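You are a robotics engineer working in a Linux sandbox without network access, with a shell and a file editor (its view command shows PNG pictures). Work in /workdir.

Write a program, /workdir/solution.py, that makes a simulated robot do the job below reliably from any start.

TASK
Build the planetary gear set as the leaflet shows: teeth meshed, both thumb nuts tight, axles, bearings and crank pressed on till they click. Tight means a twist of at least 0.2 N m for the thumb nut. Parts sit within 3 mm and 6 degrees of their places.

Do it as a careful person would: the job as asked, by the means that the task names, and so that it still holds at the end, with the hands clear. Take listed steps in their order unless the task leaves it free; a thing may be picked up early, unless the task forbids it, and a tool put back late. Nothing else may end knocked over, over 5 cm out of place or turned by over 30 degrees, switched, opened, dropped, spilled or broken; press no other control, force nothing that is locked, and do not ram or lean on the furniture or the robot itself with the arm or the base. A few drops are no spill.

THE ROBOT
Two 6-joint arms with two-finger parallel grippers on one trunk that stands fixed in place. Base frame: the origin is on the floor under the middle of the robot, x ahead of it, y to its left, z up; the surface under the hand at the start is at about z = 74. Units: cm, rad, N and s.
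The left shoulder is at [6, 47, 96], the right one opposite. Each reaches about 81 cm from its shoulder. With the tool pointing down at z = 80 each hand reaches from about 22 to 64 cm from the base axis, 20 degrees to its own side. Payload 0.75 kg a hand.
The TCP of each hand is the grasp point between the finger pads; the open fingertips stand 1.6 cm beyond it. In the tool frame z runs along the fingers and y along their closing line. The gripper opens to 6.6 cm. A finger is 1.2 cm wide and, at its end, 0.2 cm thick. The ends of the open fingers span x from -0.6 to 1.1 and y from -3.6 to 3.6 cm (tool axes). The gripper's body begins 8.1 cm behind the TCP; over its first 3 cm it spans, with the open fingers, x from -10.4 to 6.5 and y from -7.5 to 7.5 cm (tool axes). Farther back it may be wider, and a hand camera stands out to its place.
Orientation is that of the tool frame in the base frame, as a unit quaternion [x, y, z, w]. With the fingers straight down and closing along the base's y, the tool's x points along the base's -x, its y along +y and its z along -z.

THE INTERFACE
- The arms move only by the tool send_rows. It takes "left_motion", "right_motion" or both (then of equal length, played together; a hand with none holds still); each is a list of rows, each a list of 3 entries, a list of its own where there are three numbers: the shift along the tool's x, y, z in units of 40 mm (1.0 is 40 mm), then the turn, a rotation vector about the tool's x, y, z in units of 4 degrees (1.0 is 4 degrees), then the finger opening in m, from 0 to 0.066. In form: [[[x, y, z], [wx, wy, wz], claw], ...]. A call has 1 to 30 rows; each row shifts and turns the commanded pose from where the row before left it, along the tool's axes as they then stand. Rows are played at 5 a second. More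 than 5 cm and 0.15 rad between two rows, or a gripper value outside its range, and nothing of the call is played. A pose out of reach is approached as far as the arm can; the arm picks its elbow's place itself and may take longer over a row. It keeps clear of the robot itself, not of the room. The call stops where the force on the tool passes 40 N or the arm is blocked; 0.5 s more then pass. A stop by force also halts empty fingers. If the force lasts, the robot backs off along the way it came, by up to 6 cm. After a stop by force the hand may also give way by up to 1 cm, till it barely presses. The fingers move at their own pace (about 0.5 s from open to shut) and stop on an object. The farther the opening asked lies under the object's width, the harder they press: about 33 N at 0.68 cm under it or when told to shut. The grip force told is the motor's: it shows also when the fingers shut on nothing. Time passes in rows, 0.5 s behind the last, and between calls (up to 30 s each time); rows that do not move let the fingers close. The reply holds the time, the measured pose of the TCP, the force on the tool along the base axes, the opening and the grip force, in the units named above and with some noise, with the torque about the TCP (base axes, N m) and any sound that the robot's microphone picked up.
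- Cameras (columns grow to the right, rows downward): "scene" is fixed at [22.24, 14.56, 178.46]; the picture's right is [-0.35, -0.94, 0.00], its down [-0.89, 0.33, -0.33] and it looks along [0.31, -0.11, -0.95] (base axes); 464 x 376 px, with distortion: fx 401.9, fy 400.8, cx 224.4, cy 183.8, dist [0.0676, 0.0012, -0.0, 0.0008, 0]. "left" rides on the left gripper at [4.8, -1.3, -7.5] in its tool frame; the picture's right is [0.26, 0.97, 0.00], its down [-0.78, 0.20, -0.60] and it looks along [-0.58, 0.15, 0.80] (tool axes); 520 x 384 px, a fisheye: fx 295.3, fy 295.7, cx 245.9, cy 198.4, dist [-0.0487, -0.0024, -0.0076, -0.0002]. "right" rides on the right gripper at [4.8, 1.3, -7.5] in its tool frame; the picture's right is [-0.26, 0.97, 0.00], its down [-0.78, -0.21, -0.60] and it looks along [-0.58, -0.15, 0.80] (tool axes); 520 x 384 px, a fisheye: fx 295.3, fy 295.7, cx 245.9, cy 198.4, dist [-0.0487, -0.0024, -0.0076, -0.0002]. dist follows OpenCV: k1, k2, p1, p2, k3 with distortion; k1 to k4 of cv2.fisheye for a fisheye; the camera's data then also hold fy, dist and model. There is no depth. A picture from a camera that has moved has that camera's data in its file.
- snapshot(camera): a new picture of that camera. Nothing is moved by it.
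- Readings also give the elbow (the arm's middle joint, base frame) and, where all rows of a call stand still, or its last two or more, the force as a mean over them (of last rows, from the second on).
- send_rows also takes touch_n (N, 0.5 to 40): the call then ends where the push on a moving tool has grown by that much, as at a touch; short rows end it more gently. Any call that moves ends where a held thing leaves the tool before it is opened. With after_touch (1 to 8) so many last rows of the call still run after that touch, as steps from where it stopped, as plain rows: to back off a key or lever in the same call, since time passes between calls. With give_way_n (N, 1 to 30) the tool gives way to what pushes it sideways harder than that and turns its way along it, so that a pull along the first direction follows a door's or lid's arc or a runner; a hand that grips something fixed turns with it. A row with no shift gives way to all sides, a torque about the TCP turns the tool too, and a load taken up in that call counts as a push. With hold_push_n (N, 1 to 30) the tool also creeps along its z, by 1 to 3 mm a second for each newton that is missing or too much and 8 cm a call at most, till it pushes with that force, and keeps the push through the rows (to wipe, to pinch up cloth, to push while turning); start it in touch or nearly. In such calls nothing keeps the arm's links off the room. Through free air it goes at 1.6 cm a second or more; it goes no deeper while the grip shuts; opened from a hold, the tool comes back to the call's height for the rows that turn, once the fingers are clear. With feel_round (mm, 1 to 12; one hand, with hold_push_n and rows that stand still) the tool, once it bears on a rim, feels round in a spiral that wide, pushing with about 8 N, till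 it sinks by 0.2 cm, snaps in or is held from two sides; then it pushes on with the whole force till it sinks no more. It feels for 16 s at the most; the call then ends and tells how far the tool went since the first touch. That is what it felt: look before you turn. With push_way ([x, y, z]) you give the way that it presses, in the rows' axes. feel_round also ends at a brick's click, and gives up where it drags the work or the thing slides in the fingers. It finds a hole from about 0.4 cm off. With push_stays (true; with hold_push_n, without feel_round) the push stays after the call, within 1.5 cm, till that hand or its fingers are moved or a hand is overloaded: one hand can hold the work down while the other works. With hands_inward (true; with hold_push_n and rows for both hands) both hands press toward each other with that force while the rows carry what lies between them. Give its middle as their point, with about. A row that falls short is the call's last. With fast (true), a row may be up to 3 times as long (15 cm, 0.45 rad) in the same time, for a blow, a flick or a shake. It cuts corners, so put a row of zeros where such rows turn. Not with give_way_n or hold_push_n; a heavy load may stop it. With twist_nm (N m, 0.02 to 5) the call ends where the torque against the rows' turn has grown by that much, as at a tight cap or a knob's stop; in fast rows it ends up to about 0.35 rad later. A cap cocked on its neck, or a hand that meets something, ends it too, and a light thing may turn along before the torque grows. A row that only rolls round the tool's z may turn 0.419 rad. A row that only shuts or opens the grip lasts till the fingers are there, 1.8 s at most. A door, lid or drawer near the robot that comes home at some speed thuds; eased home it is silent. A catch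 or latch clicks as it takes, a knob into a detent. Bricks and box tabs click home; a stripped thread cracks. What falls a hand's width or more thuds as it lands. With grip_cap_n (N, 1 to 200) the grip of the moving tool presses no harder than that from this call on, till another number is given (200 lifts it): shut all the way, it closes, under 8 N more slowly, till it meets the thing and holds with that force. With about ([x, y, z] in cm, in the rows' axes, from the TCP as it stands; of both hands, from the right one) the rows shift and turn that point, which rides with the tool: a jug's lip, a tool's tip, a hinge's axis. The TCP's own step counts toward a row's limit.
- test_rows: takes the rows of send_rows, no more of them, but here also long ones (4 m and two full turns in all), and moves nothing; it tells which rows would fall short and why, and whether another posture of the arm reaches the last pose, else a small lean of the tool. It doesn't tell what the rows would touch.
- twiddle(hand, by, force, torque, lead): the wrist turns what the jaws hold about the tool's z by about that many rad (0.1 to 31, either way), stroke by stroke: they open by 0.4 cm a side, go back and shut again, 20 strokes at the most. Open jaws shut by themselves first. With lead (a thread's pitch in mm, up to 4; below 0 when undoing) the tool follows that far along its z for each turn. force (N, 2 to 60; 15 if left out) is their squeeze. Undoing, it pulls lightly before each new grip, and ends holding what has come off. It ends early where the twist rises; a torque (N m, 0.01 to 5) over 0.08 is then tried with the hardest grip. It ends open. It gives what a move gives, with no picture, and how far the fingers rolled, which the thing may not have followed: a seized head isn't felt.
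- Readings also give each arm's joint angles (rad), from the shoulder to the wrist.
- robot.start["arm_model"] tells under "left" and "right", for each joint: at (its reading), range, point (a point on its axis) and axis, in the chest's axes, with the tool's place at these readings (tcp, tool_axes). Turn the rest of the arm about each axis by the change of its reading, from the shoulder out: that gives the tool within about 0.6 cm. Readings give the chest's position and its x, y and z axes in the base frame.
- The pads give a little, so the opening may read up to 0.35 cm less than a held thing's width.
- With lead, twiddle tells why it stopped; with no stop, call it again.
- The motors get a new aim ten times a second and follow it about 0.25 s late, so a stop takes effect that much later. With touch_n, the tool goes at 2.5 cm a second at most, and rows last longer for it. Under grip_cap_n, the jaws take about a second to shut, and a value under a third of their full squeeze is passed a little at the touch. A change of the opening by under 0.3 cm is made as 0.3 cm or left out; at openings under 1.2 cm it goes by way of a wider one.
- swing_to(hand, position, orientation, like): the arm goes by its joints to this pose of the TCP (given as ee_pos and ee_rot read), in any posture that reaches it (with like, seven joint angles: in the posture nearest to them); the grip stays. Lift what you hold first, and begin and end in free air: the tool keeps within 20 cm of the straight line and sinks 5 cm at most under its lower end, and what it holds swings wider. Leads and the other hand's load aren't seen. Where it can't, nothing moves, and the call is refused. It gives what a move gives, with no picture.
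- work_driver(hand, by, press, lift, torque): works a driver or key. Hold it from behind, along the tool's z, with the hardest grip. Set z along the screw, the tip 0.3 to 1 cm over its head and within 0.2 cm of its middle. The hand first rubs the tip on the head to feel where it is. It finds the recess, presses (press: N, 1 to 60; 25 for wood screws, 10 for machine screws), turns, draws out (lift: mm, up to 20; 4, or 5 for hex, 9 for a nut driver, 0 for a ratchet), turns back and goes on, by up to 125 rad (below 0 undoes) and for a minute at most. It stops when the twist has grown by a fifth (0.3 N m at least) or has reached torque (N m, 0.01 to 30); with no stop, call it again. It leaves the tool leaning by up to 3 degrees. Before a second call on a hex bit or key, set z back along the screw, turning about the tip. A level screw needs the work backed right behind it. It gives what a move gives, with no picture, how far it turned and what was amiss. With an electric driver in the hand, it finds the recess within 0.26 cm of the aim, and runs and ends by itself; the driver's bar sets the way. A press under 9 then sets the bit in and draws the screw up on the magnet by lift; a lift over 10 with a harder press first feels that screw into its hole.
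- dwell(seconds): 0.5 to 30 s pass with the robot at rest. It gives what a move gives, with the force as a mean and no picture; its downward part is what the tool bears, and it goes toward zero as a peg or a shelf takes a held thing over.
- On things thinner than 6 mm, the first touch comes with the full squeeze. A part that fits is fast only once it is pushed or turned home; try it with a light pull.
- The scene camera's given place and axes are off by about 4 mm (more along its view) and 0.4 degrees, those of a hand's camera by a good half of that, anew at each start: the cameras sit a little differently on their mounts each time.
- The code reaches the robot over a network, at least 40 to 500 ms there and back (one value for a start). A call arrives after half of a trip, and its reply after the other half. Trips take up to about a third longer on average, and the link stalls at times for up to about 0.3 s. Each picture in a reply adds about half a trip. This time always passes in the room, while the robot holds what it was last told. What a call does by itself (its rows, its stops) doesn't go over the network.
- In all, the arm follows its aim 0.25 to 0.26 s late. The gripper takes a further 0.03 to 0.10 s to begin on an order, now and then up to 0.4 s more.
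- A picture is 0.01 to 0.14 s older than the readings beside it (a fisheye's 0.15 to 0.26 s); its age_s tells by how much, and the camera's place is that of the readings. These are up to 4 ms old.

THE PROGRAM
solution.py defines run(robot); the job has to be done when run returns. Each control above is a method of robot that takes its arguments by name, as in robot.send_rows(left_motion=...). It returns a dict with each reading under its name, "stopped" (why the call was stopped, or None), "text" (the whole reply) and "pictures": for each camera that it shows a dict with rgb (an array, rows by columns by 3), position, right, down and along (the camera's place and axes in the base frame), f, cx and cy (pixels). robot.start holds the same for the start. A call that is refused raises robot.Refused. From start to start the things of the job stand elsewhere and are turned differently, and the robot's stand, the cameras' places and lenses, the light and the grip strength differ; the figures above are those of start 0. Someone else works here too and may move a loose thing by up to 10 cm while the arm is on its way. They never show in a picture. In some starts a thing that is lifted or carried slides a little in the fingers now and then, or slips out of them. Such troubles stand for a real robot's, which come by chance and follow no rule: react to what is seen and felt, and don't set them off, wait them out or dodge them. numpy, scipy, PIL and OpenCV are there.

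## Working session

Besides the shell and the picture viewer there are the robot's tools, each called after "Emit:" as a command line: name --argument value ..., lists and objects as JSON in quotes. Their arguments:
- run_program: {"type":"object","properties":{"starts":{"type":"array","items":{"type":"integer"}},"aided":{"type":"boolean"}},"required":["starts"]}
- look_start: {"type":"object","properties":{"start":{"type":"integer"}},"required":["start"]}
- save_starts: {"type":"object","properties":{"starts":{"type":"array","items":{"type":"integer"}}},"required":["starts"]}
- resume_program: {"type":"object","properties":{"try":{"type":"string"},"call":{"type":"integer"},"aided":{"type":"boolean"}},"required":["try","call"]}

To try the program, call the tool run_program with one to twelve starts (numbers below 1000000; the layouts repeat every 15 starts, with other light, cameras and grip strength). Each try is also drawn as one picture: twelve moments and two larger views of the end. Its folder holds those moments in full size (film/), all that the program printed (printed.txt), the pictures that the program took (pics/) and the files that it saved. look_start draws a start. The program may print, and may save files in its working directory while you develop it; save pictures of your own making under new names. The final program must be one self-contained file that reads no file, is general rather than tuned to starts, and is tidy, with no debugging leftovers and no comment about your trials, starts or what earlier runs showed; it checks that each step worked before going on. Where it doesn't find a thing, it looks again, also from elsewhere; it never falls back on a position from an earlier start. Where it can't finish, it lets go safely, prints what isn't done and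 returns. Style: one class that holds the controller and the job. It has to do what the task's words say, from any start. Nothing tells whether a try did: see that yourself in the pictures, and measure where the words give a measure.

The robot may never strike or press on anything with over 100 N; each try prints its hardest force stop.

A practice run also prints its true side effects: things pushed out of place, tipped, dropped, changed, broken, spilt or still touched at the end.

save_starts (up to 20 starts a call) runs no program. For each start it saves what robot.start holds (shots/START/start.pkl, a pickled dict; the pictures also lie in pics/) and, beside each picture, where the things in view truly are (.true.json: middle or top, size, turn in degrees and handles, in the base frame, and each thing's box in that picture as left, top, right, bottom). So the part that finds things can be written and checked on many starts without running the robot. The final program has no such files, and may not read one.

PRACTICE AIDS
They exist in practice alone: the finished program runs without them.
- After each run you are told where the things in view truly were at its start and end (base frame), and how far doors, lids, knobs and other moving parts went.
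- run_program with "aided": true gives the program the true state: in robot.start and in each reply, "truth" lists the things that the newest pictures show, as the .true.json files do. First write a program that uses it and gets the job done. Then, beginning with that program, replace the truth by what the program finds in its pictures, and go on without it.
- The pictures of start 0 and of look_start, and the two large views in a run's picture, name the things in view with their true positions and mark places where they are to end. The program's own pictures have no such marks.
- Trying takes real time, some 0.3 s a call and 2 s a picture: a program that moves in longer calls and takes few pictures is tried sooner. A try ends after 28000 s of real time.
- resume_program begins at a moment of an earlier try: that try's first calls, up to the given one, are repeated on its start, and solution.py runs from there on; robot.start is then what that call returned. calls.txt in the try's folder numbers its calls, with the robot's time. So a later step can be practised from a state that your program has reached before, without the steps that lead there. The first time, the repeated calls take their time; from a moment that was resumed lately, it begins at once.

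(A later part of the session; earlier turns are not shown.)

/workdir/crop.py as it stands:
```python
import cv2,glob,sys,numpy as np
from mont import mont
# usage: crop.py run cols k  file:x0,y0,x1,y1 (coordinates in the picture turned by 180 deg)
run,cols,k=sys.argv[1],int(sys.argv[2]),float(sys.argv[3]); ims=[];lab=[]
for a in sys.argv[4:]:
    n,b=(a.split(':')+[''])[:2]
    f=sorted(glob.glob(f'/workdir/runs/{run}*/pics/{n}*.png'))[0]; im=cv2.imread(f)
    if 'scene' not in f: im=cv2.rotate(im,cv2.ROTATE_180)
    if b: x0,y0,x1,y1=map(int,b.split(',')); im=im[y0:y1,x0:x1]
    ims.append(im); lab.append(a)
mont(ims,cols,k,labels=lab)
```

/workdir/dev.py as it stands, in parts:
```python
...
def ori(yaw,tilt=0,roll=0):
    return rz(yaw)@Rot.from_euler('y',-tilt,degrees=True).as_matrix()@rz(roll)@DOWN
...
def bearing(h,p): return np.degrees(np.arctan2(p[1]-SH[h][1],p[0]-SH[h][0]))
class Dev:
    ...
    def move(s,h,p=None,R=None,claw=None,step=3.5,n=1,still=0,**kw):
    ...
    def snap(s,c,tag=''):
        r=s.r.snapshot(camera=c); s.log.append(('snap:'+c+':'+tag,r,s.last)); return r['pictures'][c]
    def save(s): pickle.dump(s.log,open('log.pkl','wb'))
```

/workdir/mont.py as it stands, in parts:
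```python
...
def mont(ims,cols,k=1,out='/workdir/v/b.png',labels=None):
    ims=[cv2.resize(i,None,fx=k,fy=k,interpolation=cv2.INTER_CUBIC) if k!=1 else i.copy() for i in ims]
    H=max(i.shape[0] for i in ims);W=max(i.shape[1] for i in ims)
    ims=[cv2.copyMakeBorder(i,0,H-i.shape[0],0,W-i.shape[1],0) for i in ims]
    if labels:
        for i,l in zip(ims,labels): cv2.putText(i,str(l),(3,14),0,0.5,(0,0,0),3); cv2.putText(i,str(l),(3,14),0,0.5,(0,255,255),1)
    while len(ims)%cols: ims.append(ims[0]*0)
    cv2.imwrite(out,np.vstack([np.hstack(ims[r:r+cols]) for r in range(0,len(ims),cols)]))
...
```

Emit:
save_starts --starts '[20,35,50,65,15,16,17,18,19,21,22,23,24,25,26,27,28,29]'

```text
shots/20: start.pkl, pics/000_scene.true.json, pics/000_right.true.json, pics/000_left.true.json
shots/35: start.pkl, pics/000_scene.true.json, pics/000_right.true.json, pics/000_left.true.json
shots/50: start.pkl, pics/000_scene.true.json, pics/000_right.true.json, pics/000_left.true.json
shots/65: start.pkl, pics/000_scene.true.json, pics/000_right.true.json, pics/000_left.true.json
shots/15: start.pkl, pics/000_scene.true.json, pics/000_right.true.json, pics/000_left.true.json
shots/16: start.pkl, pics/000_scene.true.json, pics/000_right.true.json, pics/000_left.true.json
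shots/17: start.pkl, pics/000_scene.true.json, pics/000_right.true.json, pics/000_left.true.json
shots/18: start.pkl, pics/000_scene.true.json, pics/000_right.true.json, pics/000_left.true.json
shots/19: start.pkl, pics/000_scene.true.json, pics/000_right.true.json, pics/000_left.true.json
shots/21: start.pkl, pics/000_scene.true.json, pics/000_right.true.json, pics/000_left.true.json
shots/22: start.pkl, pics/000_scene.true.json, pics/000_right.true.json, pics/000_left.true.json
shots/23: start.pkl, pics/000_scene.true.json, pics/000_right.true.json, pics/000_left.true.json
shots/24: start.pkl, pics/000_scene.true.json, pics/000_right.true.json, pics/000_left.true.json
shots/25: start.pkl, pics/000_scene.true.json, pics/000_right.true.json, pics/000_left.true.json
shots/26: start.pkl, pics/000_scene.true.json, pics/000_right.true.json, pics/000_left.true.json
shots/27: start.pkl, pics/000_scene.true.json, pics/000_right.true.json, pics/000_left.true.json
shots/28: start.pkl, pics/000_scene.true.json, pics/000_right.true.json, pics/000_left.true.json
shots/29: start.pkl, pics/000_scene.true.json, pics/000_right.true.json, pics/000_left.true.json
```

```bash
cd /workdir && python3 - <<'E'
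import pickle,glob,numpy as np,cv2
from mont import mont
for i in [5,20,35,50,65,15,16,17,18,19,21,22,23,24,25,26,27,28,29]:
    s=pickle.load(open(f'shots/{i}/start.pkl','rb'))
    print(i,[round(float(p['rgb'].mean())) for p in s['pictures'].values()],s['pictures']['scene']['position'],s['right_ee_pos'],s['left_ee_pos'])
s=pickle.load(open(f'shots/5/start.pkl','rb'))
ims=[np.clip(cv2.GaussianBlur(p['rgb'].astype(np.float32),(0,0),3)*150,0,255).astype(np.uint8) for p in s['pictures'].values()]
mont(ims+[cv2.resize(cv2.imread('runs/005_start5/film.png'),(520,384))],4)
E
```

```text
5 [0, 0, 1] [ 23.77  -9.   182.77] [39.77, -34.99, 106.89] [28.65, 3.06, 104.49]
20 [138, 127, 141] [ 36.16  74.09 145.62] [21.04, -68.76, 100.27] [35.08, 3.12, 99.9]
35 [107, 97, 89] [ 23.36 -21.66 194.74] [21.15, -68.75, 101.54] [34.19, 8.46, 96.62]
50 [119, 107, 133] [ 22.29  11.   191.08] [21.13, -68.73, 101.53] [34.19, 8.5, 99.93]
65 [99, 106, 115] [ 34.12  58.31 165.85] [21.13, -68.76, 100.83] [35.05, 3.03, 99.37]
15 [102, 124, 132] [ 29.09  19.3  179.63] [39.35, -31.75, 103.51] [34.35, 7.7, 103.16]
16 [102, 121, 119] [ 24.6   10.9  182.28] [39.82, -27.6, 102.37] [34.1, 8.69, 96.58]
17 [108, 111, 124] [ 32.44 -17.2  183.51] [30.77, -32.23, 105.8] [35.21, 0.62, 99.64]
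18 [118, 103, 137] [ 29.41  16.41 183.61] [39.28, -25.79, 104.88] [27.92, 7.44, 108.37]
19 [118, 105, 124] [ 29.92 -10.27 183.22] [32.02, -26.92, 109.01] [34.58, 6.58, 96.6]
21 [133, 116, 136] [ 21.1    8.19 176.11] [32.27, -26.57, 109.57] [34.44, 7.43, 96.58]
22 [94, 110, 120] [ 36.76  -7.83 184.78] [31.12, -27.87, 107.82] [34.72, 5.79, 96.54]
23 [117, 124, 142] [ 28.69 -59.98 161.09] [41.89, -26.45, 98.99] [34.76, 5.85, 99.62]
24 [99, 99, 108] [ 30.    18.31 180.83] [39.21, -27.2, 106.88] [35.06, 3.07, 96.51]
25 [117, 122, 119] [ 32.14 -57.85 161.38] [37.05, -24.35, 100.02] [28.41, 4.76, 105.32]
26 [96, 111, 108] [ 35.15  -1.82 183.24] [40.24, -34.15, 109.66] [34.33, 8.12, 101.42]
27 [105, 105, 124] [ 33.09  12.5  183.42] [34.72, -23.25, 108.25] [35.04, 2.9, 96.52]
28 [0, 0, 0] [ 2.7530e+01 -4.0000e-02  1.8541e+02] [41.45, -38.8, 106.78] [34.81, 5.26, 100.65]
29 [132, 140, 152] [ 34.48  13.61 181.3 ] [38.12, -24.87, 105.38] [33.87, 10.0, 104.51]
```

View /workdir/v/b.png

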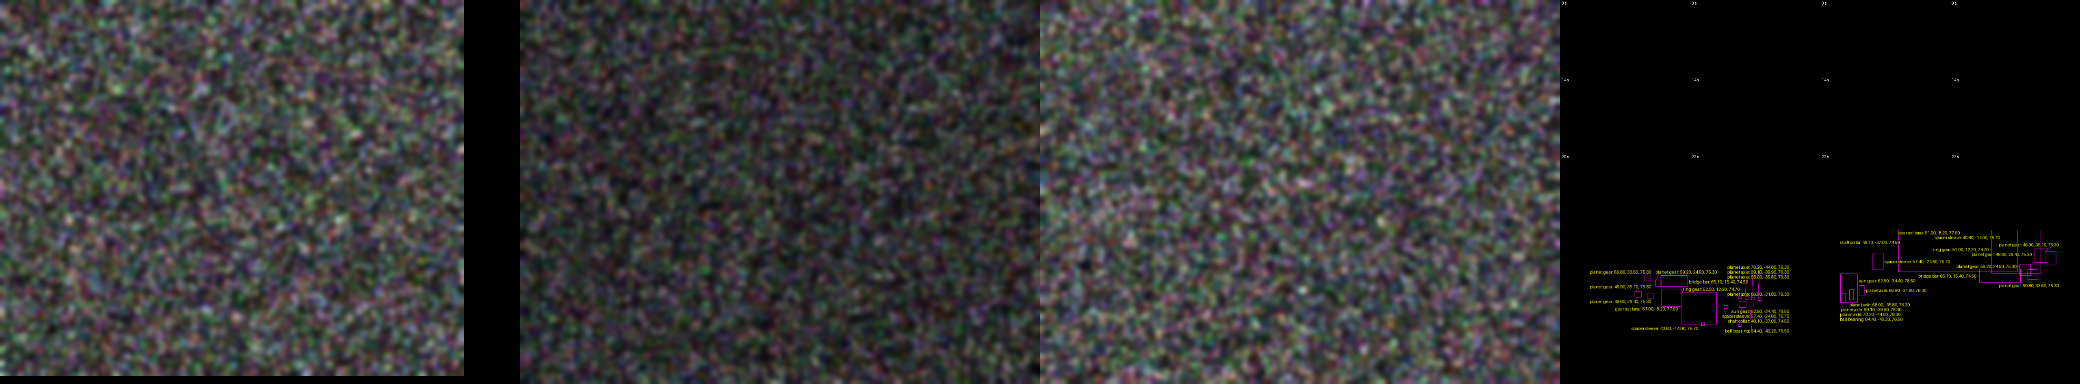

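```bash
cd /workdir
cat > solution.py <<'E'
import sys; sys.path.insert(0,'/workdir')
from dev import *
def run(robot):
    t0=time.time()
    d=Dev(robot); h='right'; rng=np.random.default_rng(0)
    b=[t for t in robot.start['truth'] if t['name']=='gear set base'][0]
    d.move('left',[35,35,105])
    c=np.array(b['centre']); c[2]=75.4
    for w in (6.6,5.5,4.4,3.3,2.2,1.5,0.8,0,6.6):
        if w==6.6: d.move(h,[45,-55,90],ori(0))
        d.move(h,claw=w,still=3); d.snap(h,'claw')
    d.move(h,c+[0,0,14],ori(30))
    for k in range(36):
        tilt=rng.choice([0,0,0,15,30]); roll=rng.uniform(-100,100) if tilt==0 else 0
        R=ori(bearing(h,c),tilt,roll)
        p=c+[rng.uniform(-2,2),rng.uniform(-2,2),rng.uniform(9.5,14)]
        p[:2]+=-R[:2,0]*0-R[:2,2]*10+R[:2,0]*rng.uniform(0,4)
        d.move(h,p,R,still=2); d.snap(h,'view')
    print('time',time.time()-t0)
    R=ori(bearing(h,c)); p=c+[-3,-3,11]
    d.move(h,p,R,still=2)
    for k in range(60):
        sc=[1,0.3][k%2]
        d.move(h,p+rng.normal(size=3)*sc,R@Rot.from_rotvec(rng.normal(size=3)*0.02*sc).as_matrix(),n=2)
        if k<14: d.snap(h,'small')
    d.move('right',[35,-45,105],ori(0))
    h='left'
    for w in (6.6,5.5,4.4,3.3,2.2,1.5,0.8,0,6.6):
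        if w==6.6: d.move(h,[45,45,90],ori(0))
        d.move(h,claw=w,still=3); d.snap(h,'claw')
    for k in range(8):
        p=np.array([46,-2,92])+rng.normal(size=3)*1.5
        d.move(h,p,ori(bearing(h,p),rng.uniform(15,35)),still=2); d.snap(h,'view')
    print('time',time.time()-t0)
    d.save()
E
```

```text
(no output)
```

Emit:
run_program --starts '[2,17]' --aided true

```text
start 2: the program ran to its end; ended at 309 s after 206 calls; force stops 0; side effects: none; picture: runs/007_start2/film.png
truly, at the start (base frame, cm): gear set base middle [50.0, -13.8, 77.9], turned -110.0 degrees; planet gear middle [37.4, 21.2, 75.3], turned -95.0 degrees; planet gear middle [45.0, 30.6, 75.3], turned -100.0 degrees; planet gear middle [47.0, 20.1, 75.3], turned -78.0 degrees; planet gear middle [52.9, 29.1, 75.3], turned -85.0 degrees; ring gear middle [49.7, 7.8, 74.7], turned -100.0 degrees; sun gear middle [61.5, -37.0, 78.5], turned -102.0 degrees; bridge bar middle [64.1, 15.4, 74.5], turned -81.0 degrees; spacer sleeve middle [63.4, -18.9, 75.7], turned -90.0 degrees; spacer sleeve middle [52.9, -38.1, 75.7], turned -95.0 degrees; shaft collar middle [46.3, -31.9, 74.5], turned -112.0 degrees; planet axle middle [66.3, -36.5, 76.3], turned -102.0 degrees; planet axle middle [65.4, -40.6, 76.3], turned -102.0 degrees; planet axle middle [64.6, -44.7, 76.3], turned -102.0 degrees; planet axle middle [63.8, -48.8, 76.3], turned -102.0 degrees; ball bearing middle [60.3, -42.9, 76.5], turned -102.0 degrees
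truly, at the end (base frame, cm): gear set base middle [50.0, -13.8, 77.9], turned -110.0 degrees; planet gear middle [45.0, 30.6, 75.3], turned -100.0 degrees; planet gear middle [47.0, 20.1, 75.3], turned -78.0 degrees; planet gear middle [52.9, 29.1, 75.3], turned -85.0 degrees; ring gear middle [49.7, 7.8, 74.7], turned -100.0 degrees; sun gear middle [61.5, -37.0, 78.5], turned -102.0 degrees; bridge bar middle [64.1, 15.4, 74.5], turned -81.0 degrees; spacer sleeve middle [63.4, -18.9, 75.7], turned -90.0 degrees; spacer sleeve middle [52.9, -38.1, 75.7], turned -95.0 degrees; shaft collar middle [46.3, -31.9, 74.5], turned -112.0 degrees; planet axle middle [66.3, -36.5, 76.3], turned -102.0 degrees; planet axle middle [65.4, -40.6, 76.3], turned -102.0 degrees; planet axle middle [64.6, -44.7, 76.3], turned -102.0 degrees; planet axle middle [63.8, -48.8, 76.3], turned -102.0 degrees; ball bearing middle [60.3, -42.9, 76.5], turned -102.0 degrees; thumb nut middle [41.7, -29.9, 74.7], turned -113.0 degrees
time 93.00419068336487
time 172.63756489753723

start 17: the program ran to its end; ended at 206 s after 206 calls; force stops 0; side effects: none; picture: runs/007_start17/film.png
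truly, at the start (base frame, cm): gear set base middle [50.0, -13.8, 77.9], turned -110.0 degrees; planet gear middle [37.4, 21.2, 75.3], turned -95.0 degrees; planet gear middle [45.0, 30.6, 75.3], turned -100.0 degrees; planet gear middle [47.0, 20.1, 75.3], turned -78.0 degrees; planet gear middle [52.9, 29.1, 75.3], turned -85.0 degrees; ring gear middle [49.7, 7.8, 74.7], turned -100.0 degrees; sun gear middle [61.5, -37.0, 78.5], turned -102.0 degrees; bridge bar middle [64.1, 15.4, 74.5], turned -81.0 degrees; spacer sleeve middle [63.4, -18.9, 75.7], turned -90.0 degrees; spacer sleeve middle [52.9, -38.1, 75.7], turned -95.0 degrees; shaft collar middle [46.3, -31.9, 74.5], turned -112.0 degrees; planet axle middle [66.3, -36.5, 76.3], turned -102.0 degrees; planet axle middle [65.4, -40.6, 76.3], turned -102.0 degrees; planet axle middle [64.6, -44.7, 76.3], turned -102.0 degrees; planet axle middle [63.8, -48.8, 76.3], turned -102.0 degrees; ball bearing middle [60.3, -42.9, 76.5], turned -102.0 degrees
truly, at the end (base frame, cm): gear set base middle [50.0, -13.8, 77.9], turned -110.0 degrees; planet gear middle [45.0, 30.6, 75.3], turned -100.0 degrees; planet gear middle [47.0, 20.1, 75.3], turned -78.0 degrees; planet gear middle [52.9, 29.1, 75.3], turned -85.0 degrees; ring gear middle [49.7, 7.8, 74.7], turned -100.0 degrees; sun gear middle [61.5, -37.0, 78.5], turned -102.0 degrees; bridge bar middle [64.1, 15.4, 74.5], turned -81.0 degrees; spacer sleeve middle [63.4, -18.9, 75.7], turned -90.0 degrees; spacer sleeve middle [52.9, -38.1, 75.7], turned -95.0 degrees; shaft collar middle [46.3, -31.9, 74.5], turned -112.0 degrees; planet axle middle [66.3, -36.5, 76.3], turned -102.0 degrees; planet axle middle [65.4, -40.6, 76.3], turned -102.0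 degrees; planet axle middle [64.6, -44.7, 76.3], turned -102.0 degrees; planet axle middle [63.8, -48.8, 76.3], turned -102.0 degrees; ball bearing middle [60.3, -42.9, 76.5], turned -102.0 degrees; thumb nut middle [41.7, -29.9, 74.7], turned -113.0 degrees
time 77.00680875778198
time 136.30090022087097
```

```bash
cd /workdir && cat > kin.py <<'E'
import numpy as np
from scipy.spatial.transform import Rotation as Rot
SH={'left':np.array([6,47,96.]),'right':np.array([6,-47,96.])}
def Rz(a): c,s=np.cos(a),np.sin(a); return np.array([[c,-s,0],[s,c,0],[0,0,1]])
def Ry(a): c,s=np.cos(a),np.sin(a); return np.array([[c,0,s],[0,1,0],[-s,0,c]])
UP=np.array([5.955,0,30.0]); FORE=30.0; HAND=19.98
def fk(h,q,full=False):
    m=1 if h=='right' else -1
    R1=Rz(m*q[0]); R2=R1@Ry(q[1]); e=SH[h]+R2@UP
    R3=R2@Ry(q[2]); w=e+R3[:,2]*FORE
    R4=R3@Rz(m*q[3]); R5=R4@Ry(q[4]); R6=R5@Rz(m*q[5])
    p=w+R6[:,2]*HAND
    if full: return p,R6,np.array([SH[h],SH[h],e,w,w,w]),np.array([[0,0,m],R1[:,1],R1[:,1],m*R3[:,2],R4[:,1],m*R6[:,2]])
    return p,R6
def jac(h,q):
    p,R,o,a=fk(h,q,True); return np.vstack([np.cross(a,p-o).T,a.T])
def ik(h,p,R,q):
    q=np.array(q,float)
    for _ in range(30):
        p0,R0=fk(h,q); e=np.r_[p-p0,Rot.from_matrix(R@R0.T).as_rotvec()]
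        dq=np.linalg.solve(jac(h,q),e); q+=dq*min(1,0.3/(np.abs(dq).max()+1e-12))
        if np.abs(dq).max()<1e-7: break
    return q
def q6(r,h): return np.array(r[h+'_joint angles'])[[0,1,3,4,5,6]]
def pose(r,h): return np.array(r[h+'_ee_pos']),Rot.from_quat(r[h+'_ee_rot']).as_matrix()
E
python3 - <<'E'
import pickle,numpy as np
from kin import *
np.set_printoptions(precision=2,suppress=True,linewidth=200)
names={}
for run in ['007_start2','007_start17']:
    L=pickle.load(open(f'runs/{run}/log.pkl','rb'))
    for n,r,c in L:
        for t in r.get('truth',[]): names.setdefault(t['name'],(t['size'],t['foot_top_z'],t))
    for h in SH:
        E=[]
        for n,r,c in L:
            if n!='move': continue
            p,R=pose(r,h); p2,R2=fk(h,q6(r,h)); E.append(np.r_[p-p2,np.degrees(Rot.from_matrix(R@R2.T).as_rotvec())])
        print(h,np.mean(E,0),np.std(E,0))
    h='right'; prev=None; D=[]
    for n,r,c in L:
        if n!='move': continue
        q=q6(r,h); qc=ik(h,*c[h],q)
        if prev is not None: D.append(np.r_[(q-prev)*1000,(qc-q)*1000])
        prev=q
    D=np.array(D)
    print(D[14:26].round(0)); print(D[55:80].round(0))
    np.save(f'v/D{run}.npy',D)
for k,v in names.items(): print(k,v[0],v[1],[x for x in v[2] if x not in('name','centre','size','yaw','tilt','foot_top_z')])
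E
```

```text
left [ 0.02  0.   -0.01 -0.02 -0.05  0.04] [0.02 0.01 0.02 0.04 0.04 0.05]
right [ 0.01 -0.    0.    0.02 -0.03 -0.06] [0.03 0.03 0.03 0.07 0.06 0.06]
[[    7.   248.  -356.    -2.   371. -1091.     4.     2.    -3.     0.    -0.    -1.]
 [   54.  -398.   740.   -63.  -844.  1205.     5.   -19.     7.    -0.   -10.     3.]
 [   26.   433.  -901.    61.   968.  1614.     1.     3.    -5.     2.     2.     6.]
 [  -47.    44.   -89.     0.    51. -1279.     1.    -3.     8.     2.   -10.    -2.]
 [  -45.  -548.  1065.    19. -1028.  -470.    -3.   -14.     3.    14.    -7.   -13.]
 [   31.    97.  -288.   -26.   440.    53.    -0.     8.    -6.     6.    -7.    -5.]
 [   -3.   356.  -550.     7.   448.  -252.    -0.     9.   -12.     2.     5.    -7.]
 [  -47.    47.   -47.     2.     2. -1165.    -1.     1.     4.    -0.    -3.    -2.]
 [    3.    34.  -103.     0.    70.  2270.     4.    -2.     9.     0.    -7.     7.]
 [   59.  -219.   480.   -19.  -494.  -832.     1.   -28.    16.    11.   -17.   -10.]
 [   42.   128.  -304.    14.   410.  1075.     4.     3.    -2.     5.    -3.     8.]
 [  -52.    99.  -155.     0.    56.   -51.     1.     2.     1.     5.    -4.     0.]]
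[[  45.   58.  -80.  -19.   24.   51.    3.    1.   -0.   -5.   -8.    7.]
 [ -33.  -33.   79.  -12.  -24.  -44.    2.  -28.   15.   -1.  -13.   -3.]
 [  24.   -2.  -13.   -9.   22.   26.    3.   -9.    5.   -0.   -9.    7.]
 [ -33.    0.   11.   30.  -14.  -27.    0.  -28.   19.    7.  -13.   -2.]
 [  -5.  -66.  180.   17. -178.  -46.   -1.  -30.   19.    6.  -16.   -3.]
 [   0.   50. -205.  -16.  201.   33.    5.    4.   -1.   -0.   -3.    5.]
 [  45.   35.  -43.   16.    7.   33.    1.    7.   -7.    7.   -7.    4.]
 [ -43.  -17.   52.  -19.  -21.  -24.    4.  -30.   19.   -5.  -17.   -1.]
 [  50.    0.    4.    3.  -38.   33.    3.   -6.    6.    6.  -11.    2.]
 [ -41.   -2.   12.    2.    5.  -33.    4.  -24.   11.   -4.   -1.    0.]
 [ -23.   72. -150.   16.   56.  -28.   -1.    3.    0.    8.   -5.   -3.]
 [  21.  -65.  146.  -24.  -40.   28.    3.  -30.   20.   -6.  -12.    3.]
 [  -2.    0.   75.    0. -100.  -19.   -0.  -22.   24.    1.  -22.   -3.]
 [   2.   -2.  -59.   10.   96.   19.    5.  -24.   -4.    2.   -2.    6.]
 [  21.  -29.   38.   -9.  -38.   38.    5.  -29.   18.   -5.  -19.    7.]
 [ -30.    8.  -73.   25.   64.  -55.    2.    4.   -1.    1.   -6.    2.]
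 [   2.   -3.   49.  -23.  -31.    0.    5.  -28.   17.   -9.  -14.    8.]
 [   0.   -2.  -26.    0.   16.    5.    1.   -8.    2.   -1.   -7.    4.]
 [  24.   -5.   30.    9.  -28.   28.    3.  -30.   20.    3.  -16.    5.]
 [ -19.    9.  -46.   -7.   40.  -16.    0.   -2.    7.    0.  -12.   -5.]
 [ -24.   -7.   32.    0.   -4.  -31.   -0.  -26.   13.    3.   -8.   -4.]
 [  14.    0.    0.    7.  -12.   12.    5.  -14.    1.    2.   -9.    9.]
 [  -7.   45.  -89.   17.   32.   -7.   -1.    3.   -1.    4.   -9.   -5.]
 [  22.    2.   38.  -38.  -23.   26.    2.  -26.   18.   -1.  -16.    3.]
 [ -17.    7.  -52.    5.   45.    4.    1.    3.   -0.    2.   -8.    4.]]
left [ 0.01  0.01  0.01 -0.03 -0.04  0.06] [0.02 0.02 0.02 0.04 0.04 0.07]
right [ 0.   -0.    0.    0.02 -0.03 -0.04] [0.03 0.03 0.04 0.06 0.08 0.06]
[[    3.   241.  -344.     0.   366. -1098.     6.     4.    -8.    -3.     5.     2.]
 [   56.  -398.   737.   -62.  -839.  1208.     5.   -17.     5.    -4.   -10.     3.]
 [   28.   433.  -897.    56.   967.  1621.    -1.     5.   -11.     3.     3.    -1.]
 [  -47.    46.   -89.     5.    47. -1284.    -1.    -3.     2.    -2.    -5.    -4.]
 [  -49.  -541.  1055.    15. -1027.  -468.    -1.   -21.     7.    14.    -3.   -17.]
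 [   28.    94.  -284.   -19.   437.    38.     5.     4.    -6.    -1.    -0.     6.]
 [   -2.   363.  -567.     5.   468.  -249.     4.    -2.     5.    -3.    -8.     1.]
 [  -47.    40.   -40.     0.     3. -1154.     3.    -3.    14.    -3.   -17.    -5.]
 [    5.    30.   -86.     0.    56.  2267.     6.    -2.     2.    -3.    -7.     7.]
 [   60.  -224.   484.   -15.  -503.  -834.     2.   -23.     5.     4.    -8.    -8.]
 [   43.   138.  -327.     7.   428.  1080.     4.    -2.    10.     5.   -12.     5.]
 [  -56.   100.  -152.     2.    56.   -52.     5.    -4.    10.     3.   -13.    -2.]]
[[  45.   56.  -82.  -17.   23.   49.    3.    1.    3.   -7.  -10.    7.]
 [ -33.  -32.   75.   -7.  -21.  -42.    2.  -29.   22.   -8.  -18.   -5.]
 [  24.    0.   -4.  -14.   12.   30.    3.  -12.    3.   -2.   -4.    1.]
 [ -34.   -1.    9.   35.   -7.  -32.    1.  -30.   19.    0.  -15.   -3.]
 [  -6.  -68.  178.   10. -176.  -43.    1.  -30.   21.    6.  -20.   -7.]
 [  -1.   50. -201.  -12.  195.   24.    8.    4.   -3.   -4.   -1.   10.]
 [  45.   37.  -49.   16.    9.   35.    4.    5.   -3.    3.   -7.    7.]
 [ -37.  -21.   58.  -25.  -24.  -17.    1.  -28.   17.   -3.  -14.   -5.]
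 [  46.    0.    3.   12.  -28.   27.    4.   -4.    5.   -1.  -18.    4.]
 [ -37.    0.    6.   -7.    8.  -27.    1.  -24.   16.   -2.  -11.   -4.]
 [ -30.   73. -143.   27.   48.  -39.    3.    2.   -2.   -1.   -7.    4.]
 [  23.  -63.  137.  -32.  -35.   33.    5.  -33.   27.   -7.  -19.    5.]
 [   0.    0.   89.    0. -115.  -17.   -0.  -25.   17.    0.  -14.   -3.]
 [   4.   -8.  -66.   11.  106.   24.    3.  -21.   -4.    0.   -4.    1.]
 [  19.  -28.   38.  -11.  -42.   35.    5.  -27.   18.   -5.  -17.    5.]
 [ -28.   12.  -75.   25.   66.  -50.   -0.    2.    1.    1.   -6.   -5.]
 [   0.   -2.   44.  -26.  -26.    1.    5.  -31.   24.   -6.  -19.    0.]
 [   0.    0.  -19.    5.    5.   -3.    1.  -13.    2.   -3.   -1.    4.]
 [  21.   -8.   23.    7.  -15.   24.    6.  -32.   27.    3.  -23.    9.]
 [ -19.    5.  -39.   -6.   31.  -14.    3.   -0.    7.   -1.  -10.   -3.]
 [ -25.   -5.   32.    0.   -2.  -31.    4.  -26.   13.    2.   -8.   -2.]
 [  18.   -2.   -9.    7.    0.   12.    5.  -12.   10.    1.  -21.   11.]
 [  -9.   47.  -79.   20.   13.   -3.    1.    3.   -2.    0.   -2.   -7.]
 [  19.    2.   37.  -32.  -16.   22.    7.  -26.   18.  -11.  -16.    5.]
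 [ -10.   10.  -59.   -5.   49.    6.   -1.    0.    7.    2.  -12.    4.]]
gear set base [19.6, 14.4, 7.8] [74.0, 81.8] []
planet gear [4.1, 4.1, 2.6] [74.0, 76.6] []
ring gear [13.2, 13.2, 1.4] [74.0, 75.4] []
sun gear [4.0, 4.0, 7.4] [74.8, 82.2] []
bridge bar [18.8, 3.2, 1.0] [74.0, 75.0] []
spacer sleeve [1.8, 1.8, 3.4] [74.0, 77.4] []
shaft collar [1.6, 1.6, 1.1] [74.0, 75.1] []
planet axle [1.3, 1.3, 4.2] [74.2, 78.4] []
ball bearing [2.2, 2.2, 0.7] [76.2, 76.9] []
```

```bash
cd /workdir && python3 - <<'E'
import pickle,numpy as np
from kin import *
import cv2
np.set_printoptions(precision=2,suppress=True,linewidth=200)
for run in ['007_start2','007_start17','004_start0']:
    L=pickle.load(open(f'runs/{run}/log.pkl','rb'))
    h='right'; X=[];Y=[]
    for n,r,c in L[:-30]:
        if n!='move' or r['stopped']: continue
        q=ik(h,*pose(r,h),q6(r,h)); qc=ik(h,*c[h],q)
        J=jac(h,q); J[:3]/=100
        tau=J.T@np.r_[r[h+'_force'],r[h+'_ft_torque']]
        X.append(qc-q);Y.append(tau)
    X=np.array(X);Y=np.array(Y)
    if run[:3]=='007': X=X[52:];Y=Y[52:]
    for j in range(6):
        k=np.polyfit(X[:,j],Y[:,j],1); print(run,j,'k',k,'res',np.std(Y[:,j]-np.polyval(k,X[:,j])).round(3),'tau range',np.percentile(Y[:,j],[5,25,75,95]), 'e',np.percentile(X[:,j]*1000,[5,25,75,95]))
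E
```

```text
007_start2 0 k [-17.64   0.12] res 0.266 tau range [-0.31 -0.09  0.23  0.5 ] e [-0.93  0.53  4.22  8.1 ]
007_start2 1 k [3.93 0.19] res 0.387 tau range [-0.52 -0.14  0.43  0.73] e [-28.76 -25.35   1.17   4.13]
007_start2 2 k [-116.39    0.75] res 0.729 tau range [-1.66 -1.38  1.05  1.59] e [-2.72  0.2  15.28 19.44]
007_start2 3 k [-0.18  0.03] res 0.105 tau range [-0.16 -0.05  0.09  0.15] e [-8.45 -2.91  2.28  6.62]
007_start2 4 k [43.4   0.17] res 0.814 tau range [-1.26 -1.06  0.7   1.07] e [-16.61 -11.76  -4.3    0.5 ]
007_start2 5 k [-1.06 -0.  ] res 0.023 tau range [-0.04 -0.02  0.01  0.03] e [-5.03 -1.9   5.99  8.85]
007_start17 0 k [-12.44   0.03] res 0.241 tau range [-0.4  -0.2   0.17  0.32] e [-0.53  1.18  5.02  6.84]
007_start17 1 k [9.69 0.34] res 0.38 tau range [-0.38 -0.05  0.45  0.75] e [-32.46 -25.96  -0.37   3.39]
007_start17 2 k [-116.12    1.  ] res 0.817 tau range [-1.7  -1.46  1.31  1.67] e [-2.78  3.43 16.71 24.84]
007_start17 3 k [-8.16 -0.03] res 0.098 tau range [-0.15 -0.08  0.06  0.15] e [-8.77 -5.82 -0.07  2.88]
007_start17 4 k [43.    0.23] res 0.883 tau range [-1.28 -1.15  0.85  1.1 ] e [-19.49 -14.68  -3.96  -1.54]
007_start17 5 k [-1.09  0.01] res 0.025 tau range [-0.04 -0.01  0.03  0.04] e [-5.99 -2.01  4.75  8.7 ]
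004_start0 0 k [-17.31   0.03] res 0.233 tau range [-0.3  -0.15  0.2   0.42] e [-5.36 -3.12  1.21  3.73]
004_start0 1 k [-15.22  -0.04] res 0.602 tau range [-0.99 -0.29  0.59  0.99] e [-29.57 -19.29   0.5    5.66]
004_start0 2 k [-102.71    0.27] res 0.653 tau range [-1.53 -1.04  0.86  1.56] e [-9.54 -2.78 10.47 17.11]
004_start0 3 k [1.38 0.01] res 0.107 tau range [-0.15 -0.06  0.08  0.2 ] e [-3.95  3.3   5.85  7.18]
004_start0 4 k [17.95 -0.1 ] res 0.661 tau range [-1.05 -0.67  0.21  0.99] e [-13.    -7.7   -1.     2.53]
004_start0 5 k [-1.13 -0.  ] res 0.02 tau range [-0.03 -0.01  0.01  0.03] e [-9.81 -2.75  2.    7.45]
```

```bash
cd /workdir && python3 - <<'E'
import pickle,numpy as np
from kin import *
np.set_printoptions(precision=2,suppress=True,linewidth=200)
L=pickle.load(open(f'runs/004_start0/log.pkl','rb'))
h='right'
prev=None
for n,r,c in L[1:53]:
    if n!='move' or r['stopped']: continue
    q=ik(h,*pose(r,h),q6(r,h)); qc=ik(h,*c[h],q)
    if prev is None: prev=q
    print(((q6(r,h)-prev)*1000).round(0),((qc-q)*1000).round(0),r[h+'_force'],r[h+'_ft_torque'])
E
```

```text
[ 1.  0. -0.  0.  2. -2.] [-1.  7. -9.  5. -8. -8.] [-3.0, -1.7, -0.3] [-0.08, 0.08, 0.01]
[ 1.  2. -3.  0.  1. -2.] [-1.  5. -6.  4. -7. -7.] [-4.7, -1.1, -0.3] [0.04, 0.06, -0.02]
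[ 1.  2. -3.  0.  1. -2.] [-1.  4. -4.  4. -7. -7.] [-3.3, -2.5, -0.6] [-0.02, 0.04, 0.01]
[ 1.  3. -5.  0. -1. -2.] [-2.  5. -6.  5. -5. -8.] [-4.1, -2.8, 0.0] [0.02, 0.06, -0.01]
[ 1.  5. -8.  0. -1. -2.] [-2.  4. -5.  5. -5. -8.] [-3.9, -2.9, -0.6] [0.03, 0.01, -0.02]
[  1.  10. -19.   0.   2.  -2.] [ -4.   2.   1.   5.  -7. -10.] [-4.1, -2.4, -0.9] [0.07, -0.03, 0.0]
[  1.  10. -19.   0.   2.  -2.] [-5.  4. -3.  5. -5. -9.] [-4.7, -2.6, -0.6] [0.06, -0.05, 0.0]
[ -0.  17. -27.   0.   6.  -3.] [ -6.   3.  -3.   5.  -3. -10.] [-5.5, -2.7, -1.2] [0.1, -0.04, 0.0]
[ -0.  19. -31.   0.   8.  -5.] [-5.  5. -5.  5. -3. -9.] [-3.8, -2.8, 0.0] [0.08, -0.08, -0.02]
[ -0.  23. -41.   0.  13.  -5.] [ -6.   3.   0.   6.  -5. -11.] [-4.8, -1.8, -1.5] [0.09, -0.05, -0.05]
[ -2.  26. -45.   0.  13.  -5.] [ -6.   3.  -2.   6.  -3. -10.] [-5.3, -1.9, -1.2] [0.09, -0.08, -0.02]
[ -4.  30. -48.   0.  13.  -7.] [ -5.   3.  -4.   6.  -1. -10.] [-4.6, -2.1, -1.0] [0.08, -0.07, 0.01]
[ -4.  30. -50.   0.  15.  -7.] [-4. -1.  4.  5. -7. -8.] [-2.4, -1.0, -0.8] [0.06, -0.04, 0.0]
[ -4.  30. -50.   0.  15.  -7.] [-3. -4.  9.  5. -9. -7.] [1.1, 0.4, 0.6] [-0.01, 0.06, 0.01]
[ -4.  30. -48.   0.  15.  -7.] [ -2.  -7.  13.   5. -10.  -6.] [2.3, 2.5, 1.2] [-0.05, 0.12, -0.01]
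[ -4.  30. -47.   0.  13.  -7.] [ -1. -11.  18.   7. -13.  -6.] [2.0, 2.0, 0.3] [-0.03, 0.13, 0.01]
[ -4.  30. -41.   0.  11.  -7.] [ -0. -14.  18.   7. -14.  -5.] [3.3, 1.5, -0.5] [-0.03, 0.11, -0.04]
[ -4.  30. -38.   0.   9.  -7.] [  0. -17.  20.   7. -13.  -5.] [3.6, 2.5, 1.0] [-0.04, 0.12, 0.02]
[ -4.  30. -27.   0.   6.  -5.] [  1. -18.  12.   6.  -8.  -3.] [3.8, 3.3, 0.9] [-0.03, 0.09, -0.02]
[ -4.  30. -22.   0.   1. -10.] [  3. -23.  14.   5.  -8.   1.] [5.6, 3.3, 0.8] [-0.09, 0.05, 0.01]
[ -4.  30. -22.   0.   1. -10.] [  4. -20.  10.   5.  -6.   4.] [3.4, 1.6, -0.4] [-0.07, 0.02, 0.0]
[ -0.  28. -22.   0.   1. -10.] [  3. -18.   8.   5.  -6.   4.] [2.1, 1.6, -0.4] [-0.05, -0.02, 0.02]
[ -0.  28. -22.   0.   1. -10.] [  4. -16.   5.   5.  -5.   7.] [1.7, 0.4, -1.9] [-0.07, -0.01, 0.03]
[  1.  28. -22.   0.   1.  -9.] [  4. -14.   2.   5.  -4.   6.] [1.7, 0.9, -0.1] [-0.01, -0.04, 0.01]
[  3.  28. -22.   0.   1.  -7.] [  4. -12.  -1.   6.  -2.   6.] [-1.7, -1.9, -1.5] [0.02, -0.11, 0.02]
[  5.  28. -26.   0.   2.  -5.] [ 3. -9. -2.  6. -1.  7.] [-3.4, -1.8, -1.2] [0.04, -0.08, 0.02]
[  7.  28. -29.   0.   4.  -3.] [ 3. -7. -2.  7. -1.  7.] [-2.0, -2.3, -0.8] [-0.02, -0.1, 0.01]
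[ 10.  28. -33.   0.   6.  -2.] [ 4. -5. -2.  4. -1.  8.] [-3.9, -2.4, -2.1] [0.03, -0.12, -0.02]
[ 10.  28. -34.   0.   6.  -2.] [ 2. -7.  2.  4. -3.  6.] [0.9, 0.9, 0.1] [-0.01, -0.02, 0.04]
[ 10.  28. -34.   0.   6.  -2.] [ 0. -9.  5.  4. -4.  4.] [0.6, 0.1, -0.1] [-0.03, 0.01, -0.04]
[ 10.  28. -34.   0.   6.  -2.] [ -1. -11.   9.   4.  -5.   3.] [1.3, 0.6, -0.8] [-0.01, -0.01, -0.05]
[ 10.  28. -34.   0.   6.  -2.] [ -3. -12.  11.   4.  -6.   1.] [2.7, 2.2, 0.8] [-0.01, 0.01, -0.01]
[ 10.  28. -29.   0.   4.  -3.] [ -6. -14.   9.   5.  -6.  -2.] [4.1, 2.5, 1.1] [-0.11, 0.03, 0.0]
[  8.  28. -27.   0.   4.  -3.] [ -5. -15.  10.   5.  -7.  -1.] [3.9, 2.9, 0.7] [-0.08, 0.07, 0.0]
[  5.  26. -24.   0.   2.  -5.] [ -5. -18.  13.   6. -10.  -1.] [4.3, 2.9, 0.7] [-0.07, 0.07, 0.0]
[  3.  26. -20.   0.   1.  -9.] [ -5. -19.  10.   6.  -6.  -1.] [3.4, 2.5, 0.7] [-0.06, 0.05, -0.01]
[  3.  26. -20.   0.   1.  -9.] [ -4. -19.   8.   6.  -3.  -1.] [3.7, 2.4, -0.6] [-0.02, -0.01, 0.02]
[  3.  26. -19.   0.   1.  -9.] [ -3. -19.   5.   4.   1.   1.] [4.6, 2.0, -0.5] [0.04, -0.04, 0.01]
[  3.  24. -19.   0.   1.  -9.] [ -4. -21.   4.   5.   0.  -0.] [3.6, 1.8, -1.2] [0.0, -0.12, -0.01]
[  1.  24. -19.   0.   6.  -9.] [ -2. -22.   3.   4.  -1.   2.] [1.4, 1.0, -1.4] [0.05, -0.1, 0.0]
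[  1.  24. -19.   0.   9.  -9.] [ -3. -21.  -1.   6.   1.   1.] [2.2, 1.3, -1.1] [0.04, -0.15, -0.02]
[  1.  24. -19.   0.  13.  -9.] [ -3. -21.  -3.   5.  -1.   1.] [1.1, 0.4, -2.3] [0.01, -0.08, 0.01]
[  1.  23. -20.   0.  13.  -9.] [ -3. -22.  -3.   5.   1.   1.] [0.1, 0.9, -1.7] [0.04, -0.07, -0.01]
[  1.  23. -22.   0.  18.  -9.] [ -3. -23.  -3.   4.  -1.   1.] [-0.4, 0.6, -2.0] [0.04, -0.11, 0.0]
[  1.  23. -24.   0.  18.  -9.] [ -3. -21.  -1.   5.  -3.   1.] [0.9, 0.7, -1.8] [-0.02, -0.03, -0.02]
[  1.  23. -24.   0.  18.  -9.] [ -3. -20.   2.   5.  -7.   1.] [3.2, 1.4, 0.2] [-0.07, 0.03, 0.03]
[  1.  23. -24.   2.  15.  -9.] [ -3. -20.   6.   5.  -9.   1.] [2.5, 1.9, -0.5] [-0.04, 0.08, -0.01]
[  1.  21. -24.   2.  13.  -9.] [ -3. -18.   7.   6. -10.   0.] [2.9, 2.5, -1.6] [-0.08, 0.08, -0.01]
[  1.  21. -24.   2.   9. -10.] [ -3. -17.   8.   3.  -7.   2.] [2.9, 2.2, 0.7] [-0.09, 0.08, -0.02]
[  1.  21. -22.   2.   6. -10.] [ -3. -16.  11.   4.  -8.   1.] [3.9, 3.0, 0.3] [-0.08, 0.09, 0.01]
[  1.  21. -22.   2.   4. -10.] [ -3. -15.  13.   5. -10.   1.] [3.1, 1.6, 1.2] [-0.07, 0.06, 0.0]
[  1.  21. -22.   2.   2. -10.] [ -2. -13.  13.   3. -10.   2.] [3.0, 2.6, 0.1] [-0.05, 0.04, 0.03]
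```

```bash
cd /workdir && cat > vis.py <<'E'
import numpy as np, cv2
from scipy.spatial.transform import Rotation as Rot
def campose(p): return np.array(p['position'],float), Rot.from_matrix(np.array([p['right'],p['down'],p['along']]).T).as_matrix()
def proj(p,Xc):
    x,y,z=Xc[...,0],Xc[...,1],Xc[...,2]; r=np.hypot(x,y)+1e-12; k=p['dist']
    if p['model']=='fisheye':
        t=np.arctan2(r,z); t2=t*t; s=t*(1+t2*(k[0]+t2*(k[1]+t2*(k[2]+t2*k[3]))))/r
        return np.stack([p['f']*x*s+p['cx'],p['fy']*y*s+p['cy']],-1)
    x,y=x/z,y/z; r2=x*x+y*y; s=1+r2*(k[0]+r2*(k[1]+r2*k[4]))
    return np.stack([p['f']*(x*s+2*k[2]*x*y+k[3]*(r2+2*x*x))+p['cx'],p['fy']*(y*s+k[2]*(r2+2*y*y)+2*k[3]*x*y)+p['cy']],-1)
def unproj(p,uv):
    uv=np.asarray(uv,float).reshape(-1,1,2)
    K=np.array([[p['f'],0,p['cx']],[0,p['fy'],p['cy']],[0,0,1]]); d=np.asarray(p['dist'],float)
    n=(cv2.fisheye.undistortPoints(uv,K,d) if p['model']=='fisheye' else cv2.undistortPoints(uv,K,d)).reshape(-1,2)
    r=np.c_[n,np.ones(len(n))]; return r/np.linalg.norm(r,axis=1)[:,None]
def circ(c,r,n=24):
    a=np.arange(n)*2*np.pi/n; e=np.c_[np.cos(a),np.sin(a),0*a]; return np.array(c)+r*e, e
def seg(a,b,nrm,n):
    t=(np.arange(n)+.5)/n; return np.array(a)+t[:,None]*(np.array(b)-np.array(a)), np.tile(np.array(nrm,float),(n,1))
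def draw(im,uv,col=(0,255,0),k=1):
    for u in uv:
        if np.all(np.abs(u)<5000): cv2.circle(im,(int(round(((u[0]+.5)*k-.5)*16)),int(round(((u[1]+.5)*k-.5)*16))),12,col,-1,cv2.LINE_AA,4)
def bgr(p,k=1):
    im=cv2.cvtColor(np.ascontiguousarray(p['rgb']),cv2.COLOR_RGB2BGR)
    return cv2.resize(im,None,fx=k,fy=k,interpolation=cv2.INTER_CUBIC) if k!=1 else im
E
python3 - <<'E'
import pickle,numpy as np
from kin import *; from vis import *; from mont import mont
L=pickle.load(open(f'runs/007_start2/log.pkl','rb'))
V=[(r['pictures']['right'],c) for n,r,c in L if n=='snap:right:view']
pts=[circ([x,y,0],r)[0] for x,y,r in [(0,0,1.1),(3.6,0,.4),(-3.6,0,.4),(0,3.6,.4),(0,-3.6,.4),(8,0,.4),(-8,0,.4)]]
C=np.array([[9.8,7.2,0],[-9.8,7.2,0],[-9.8,-7.2,0],[9.8,-7.2,0]])
pts+=[seg(C[i],C[i-1],[0,0,0],30)[0] for i in range(4)]
X=np.vstack(pts)@Rz(np.radians(-110)).T+[50,-13.8,75.4]
ims=[]
for p,c in V[:12]:
    o,R=campose(p); im=bgr(p); draw(im,proj(p,(X-o)@R)); ims.append(cv2.rotate(im,cv2.ROTATE_180))
mont(ims,4,0.9)
E
```

```text
(no output)
```

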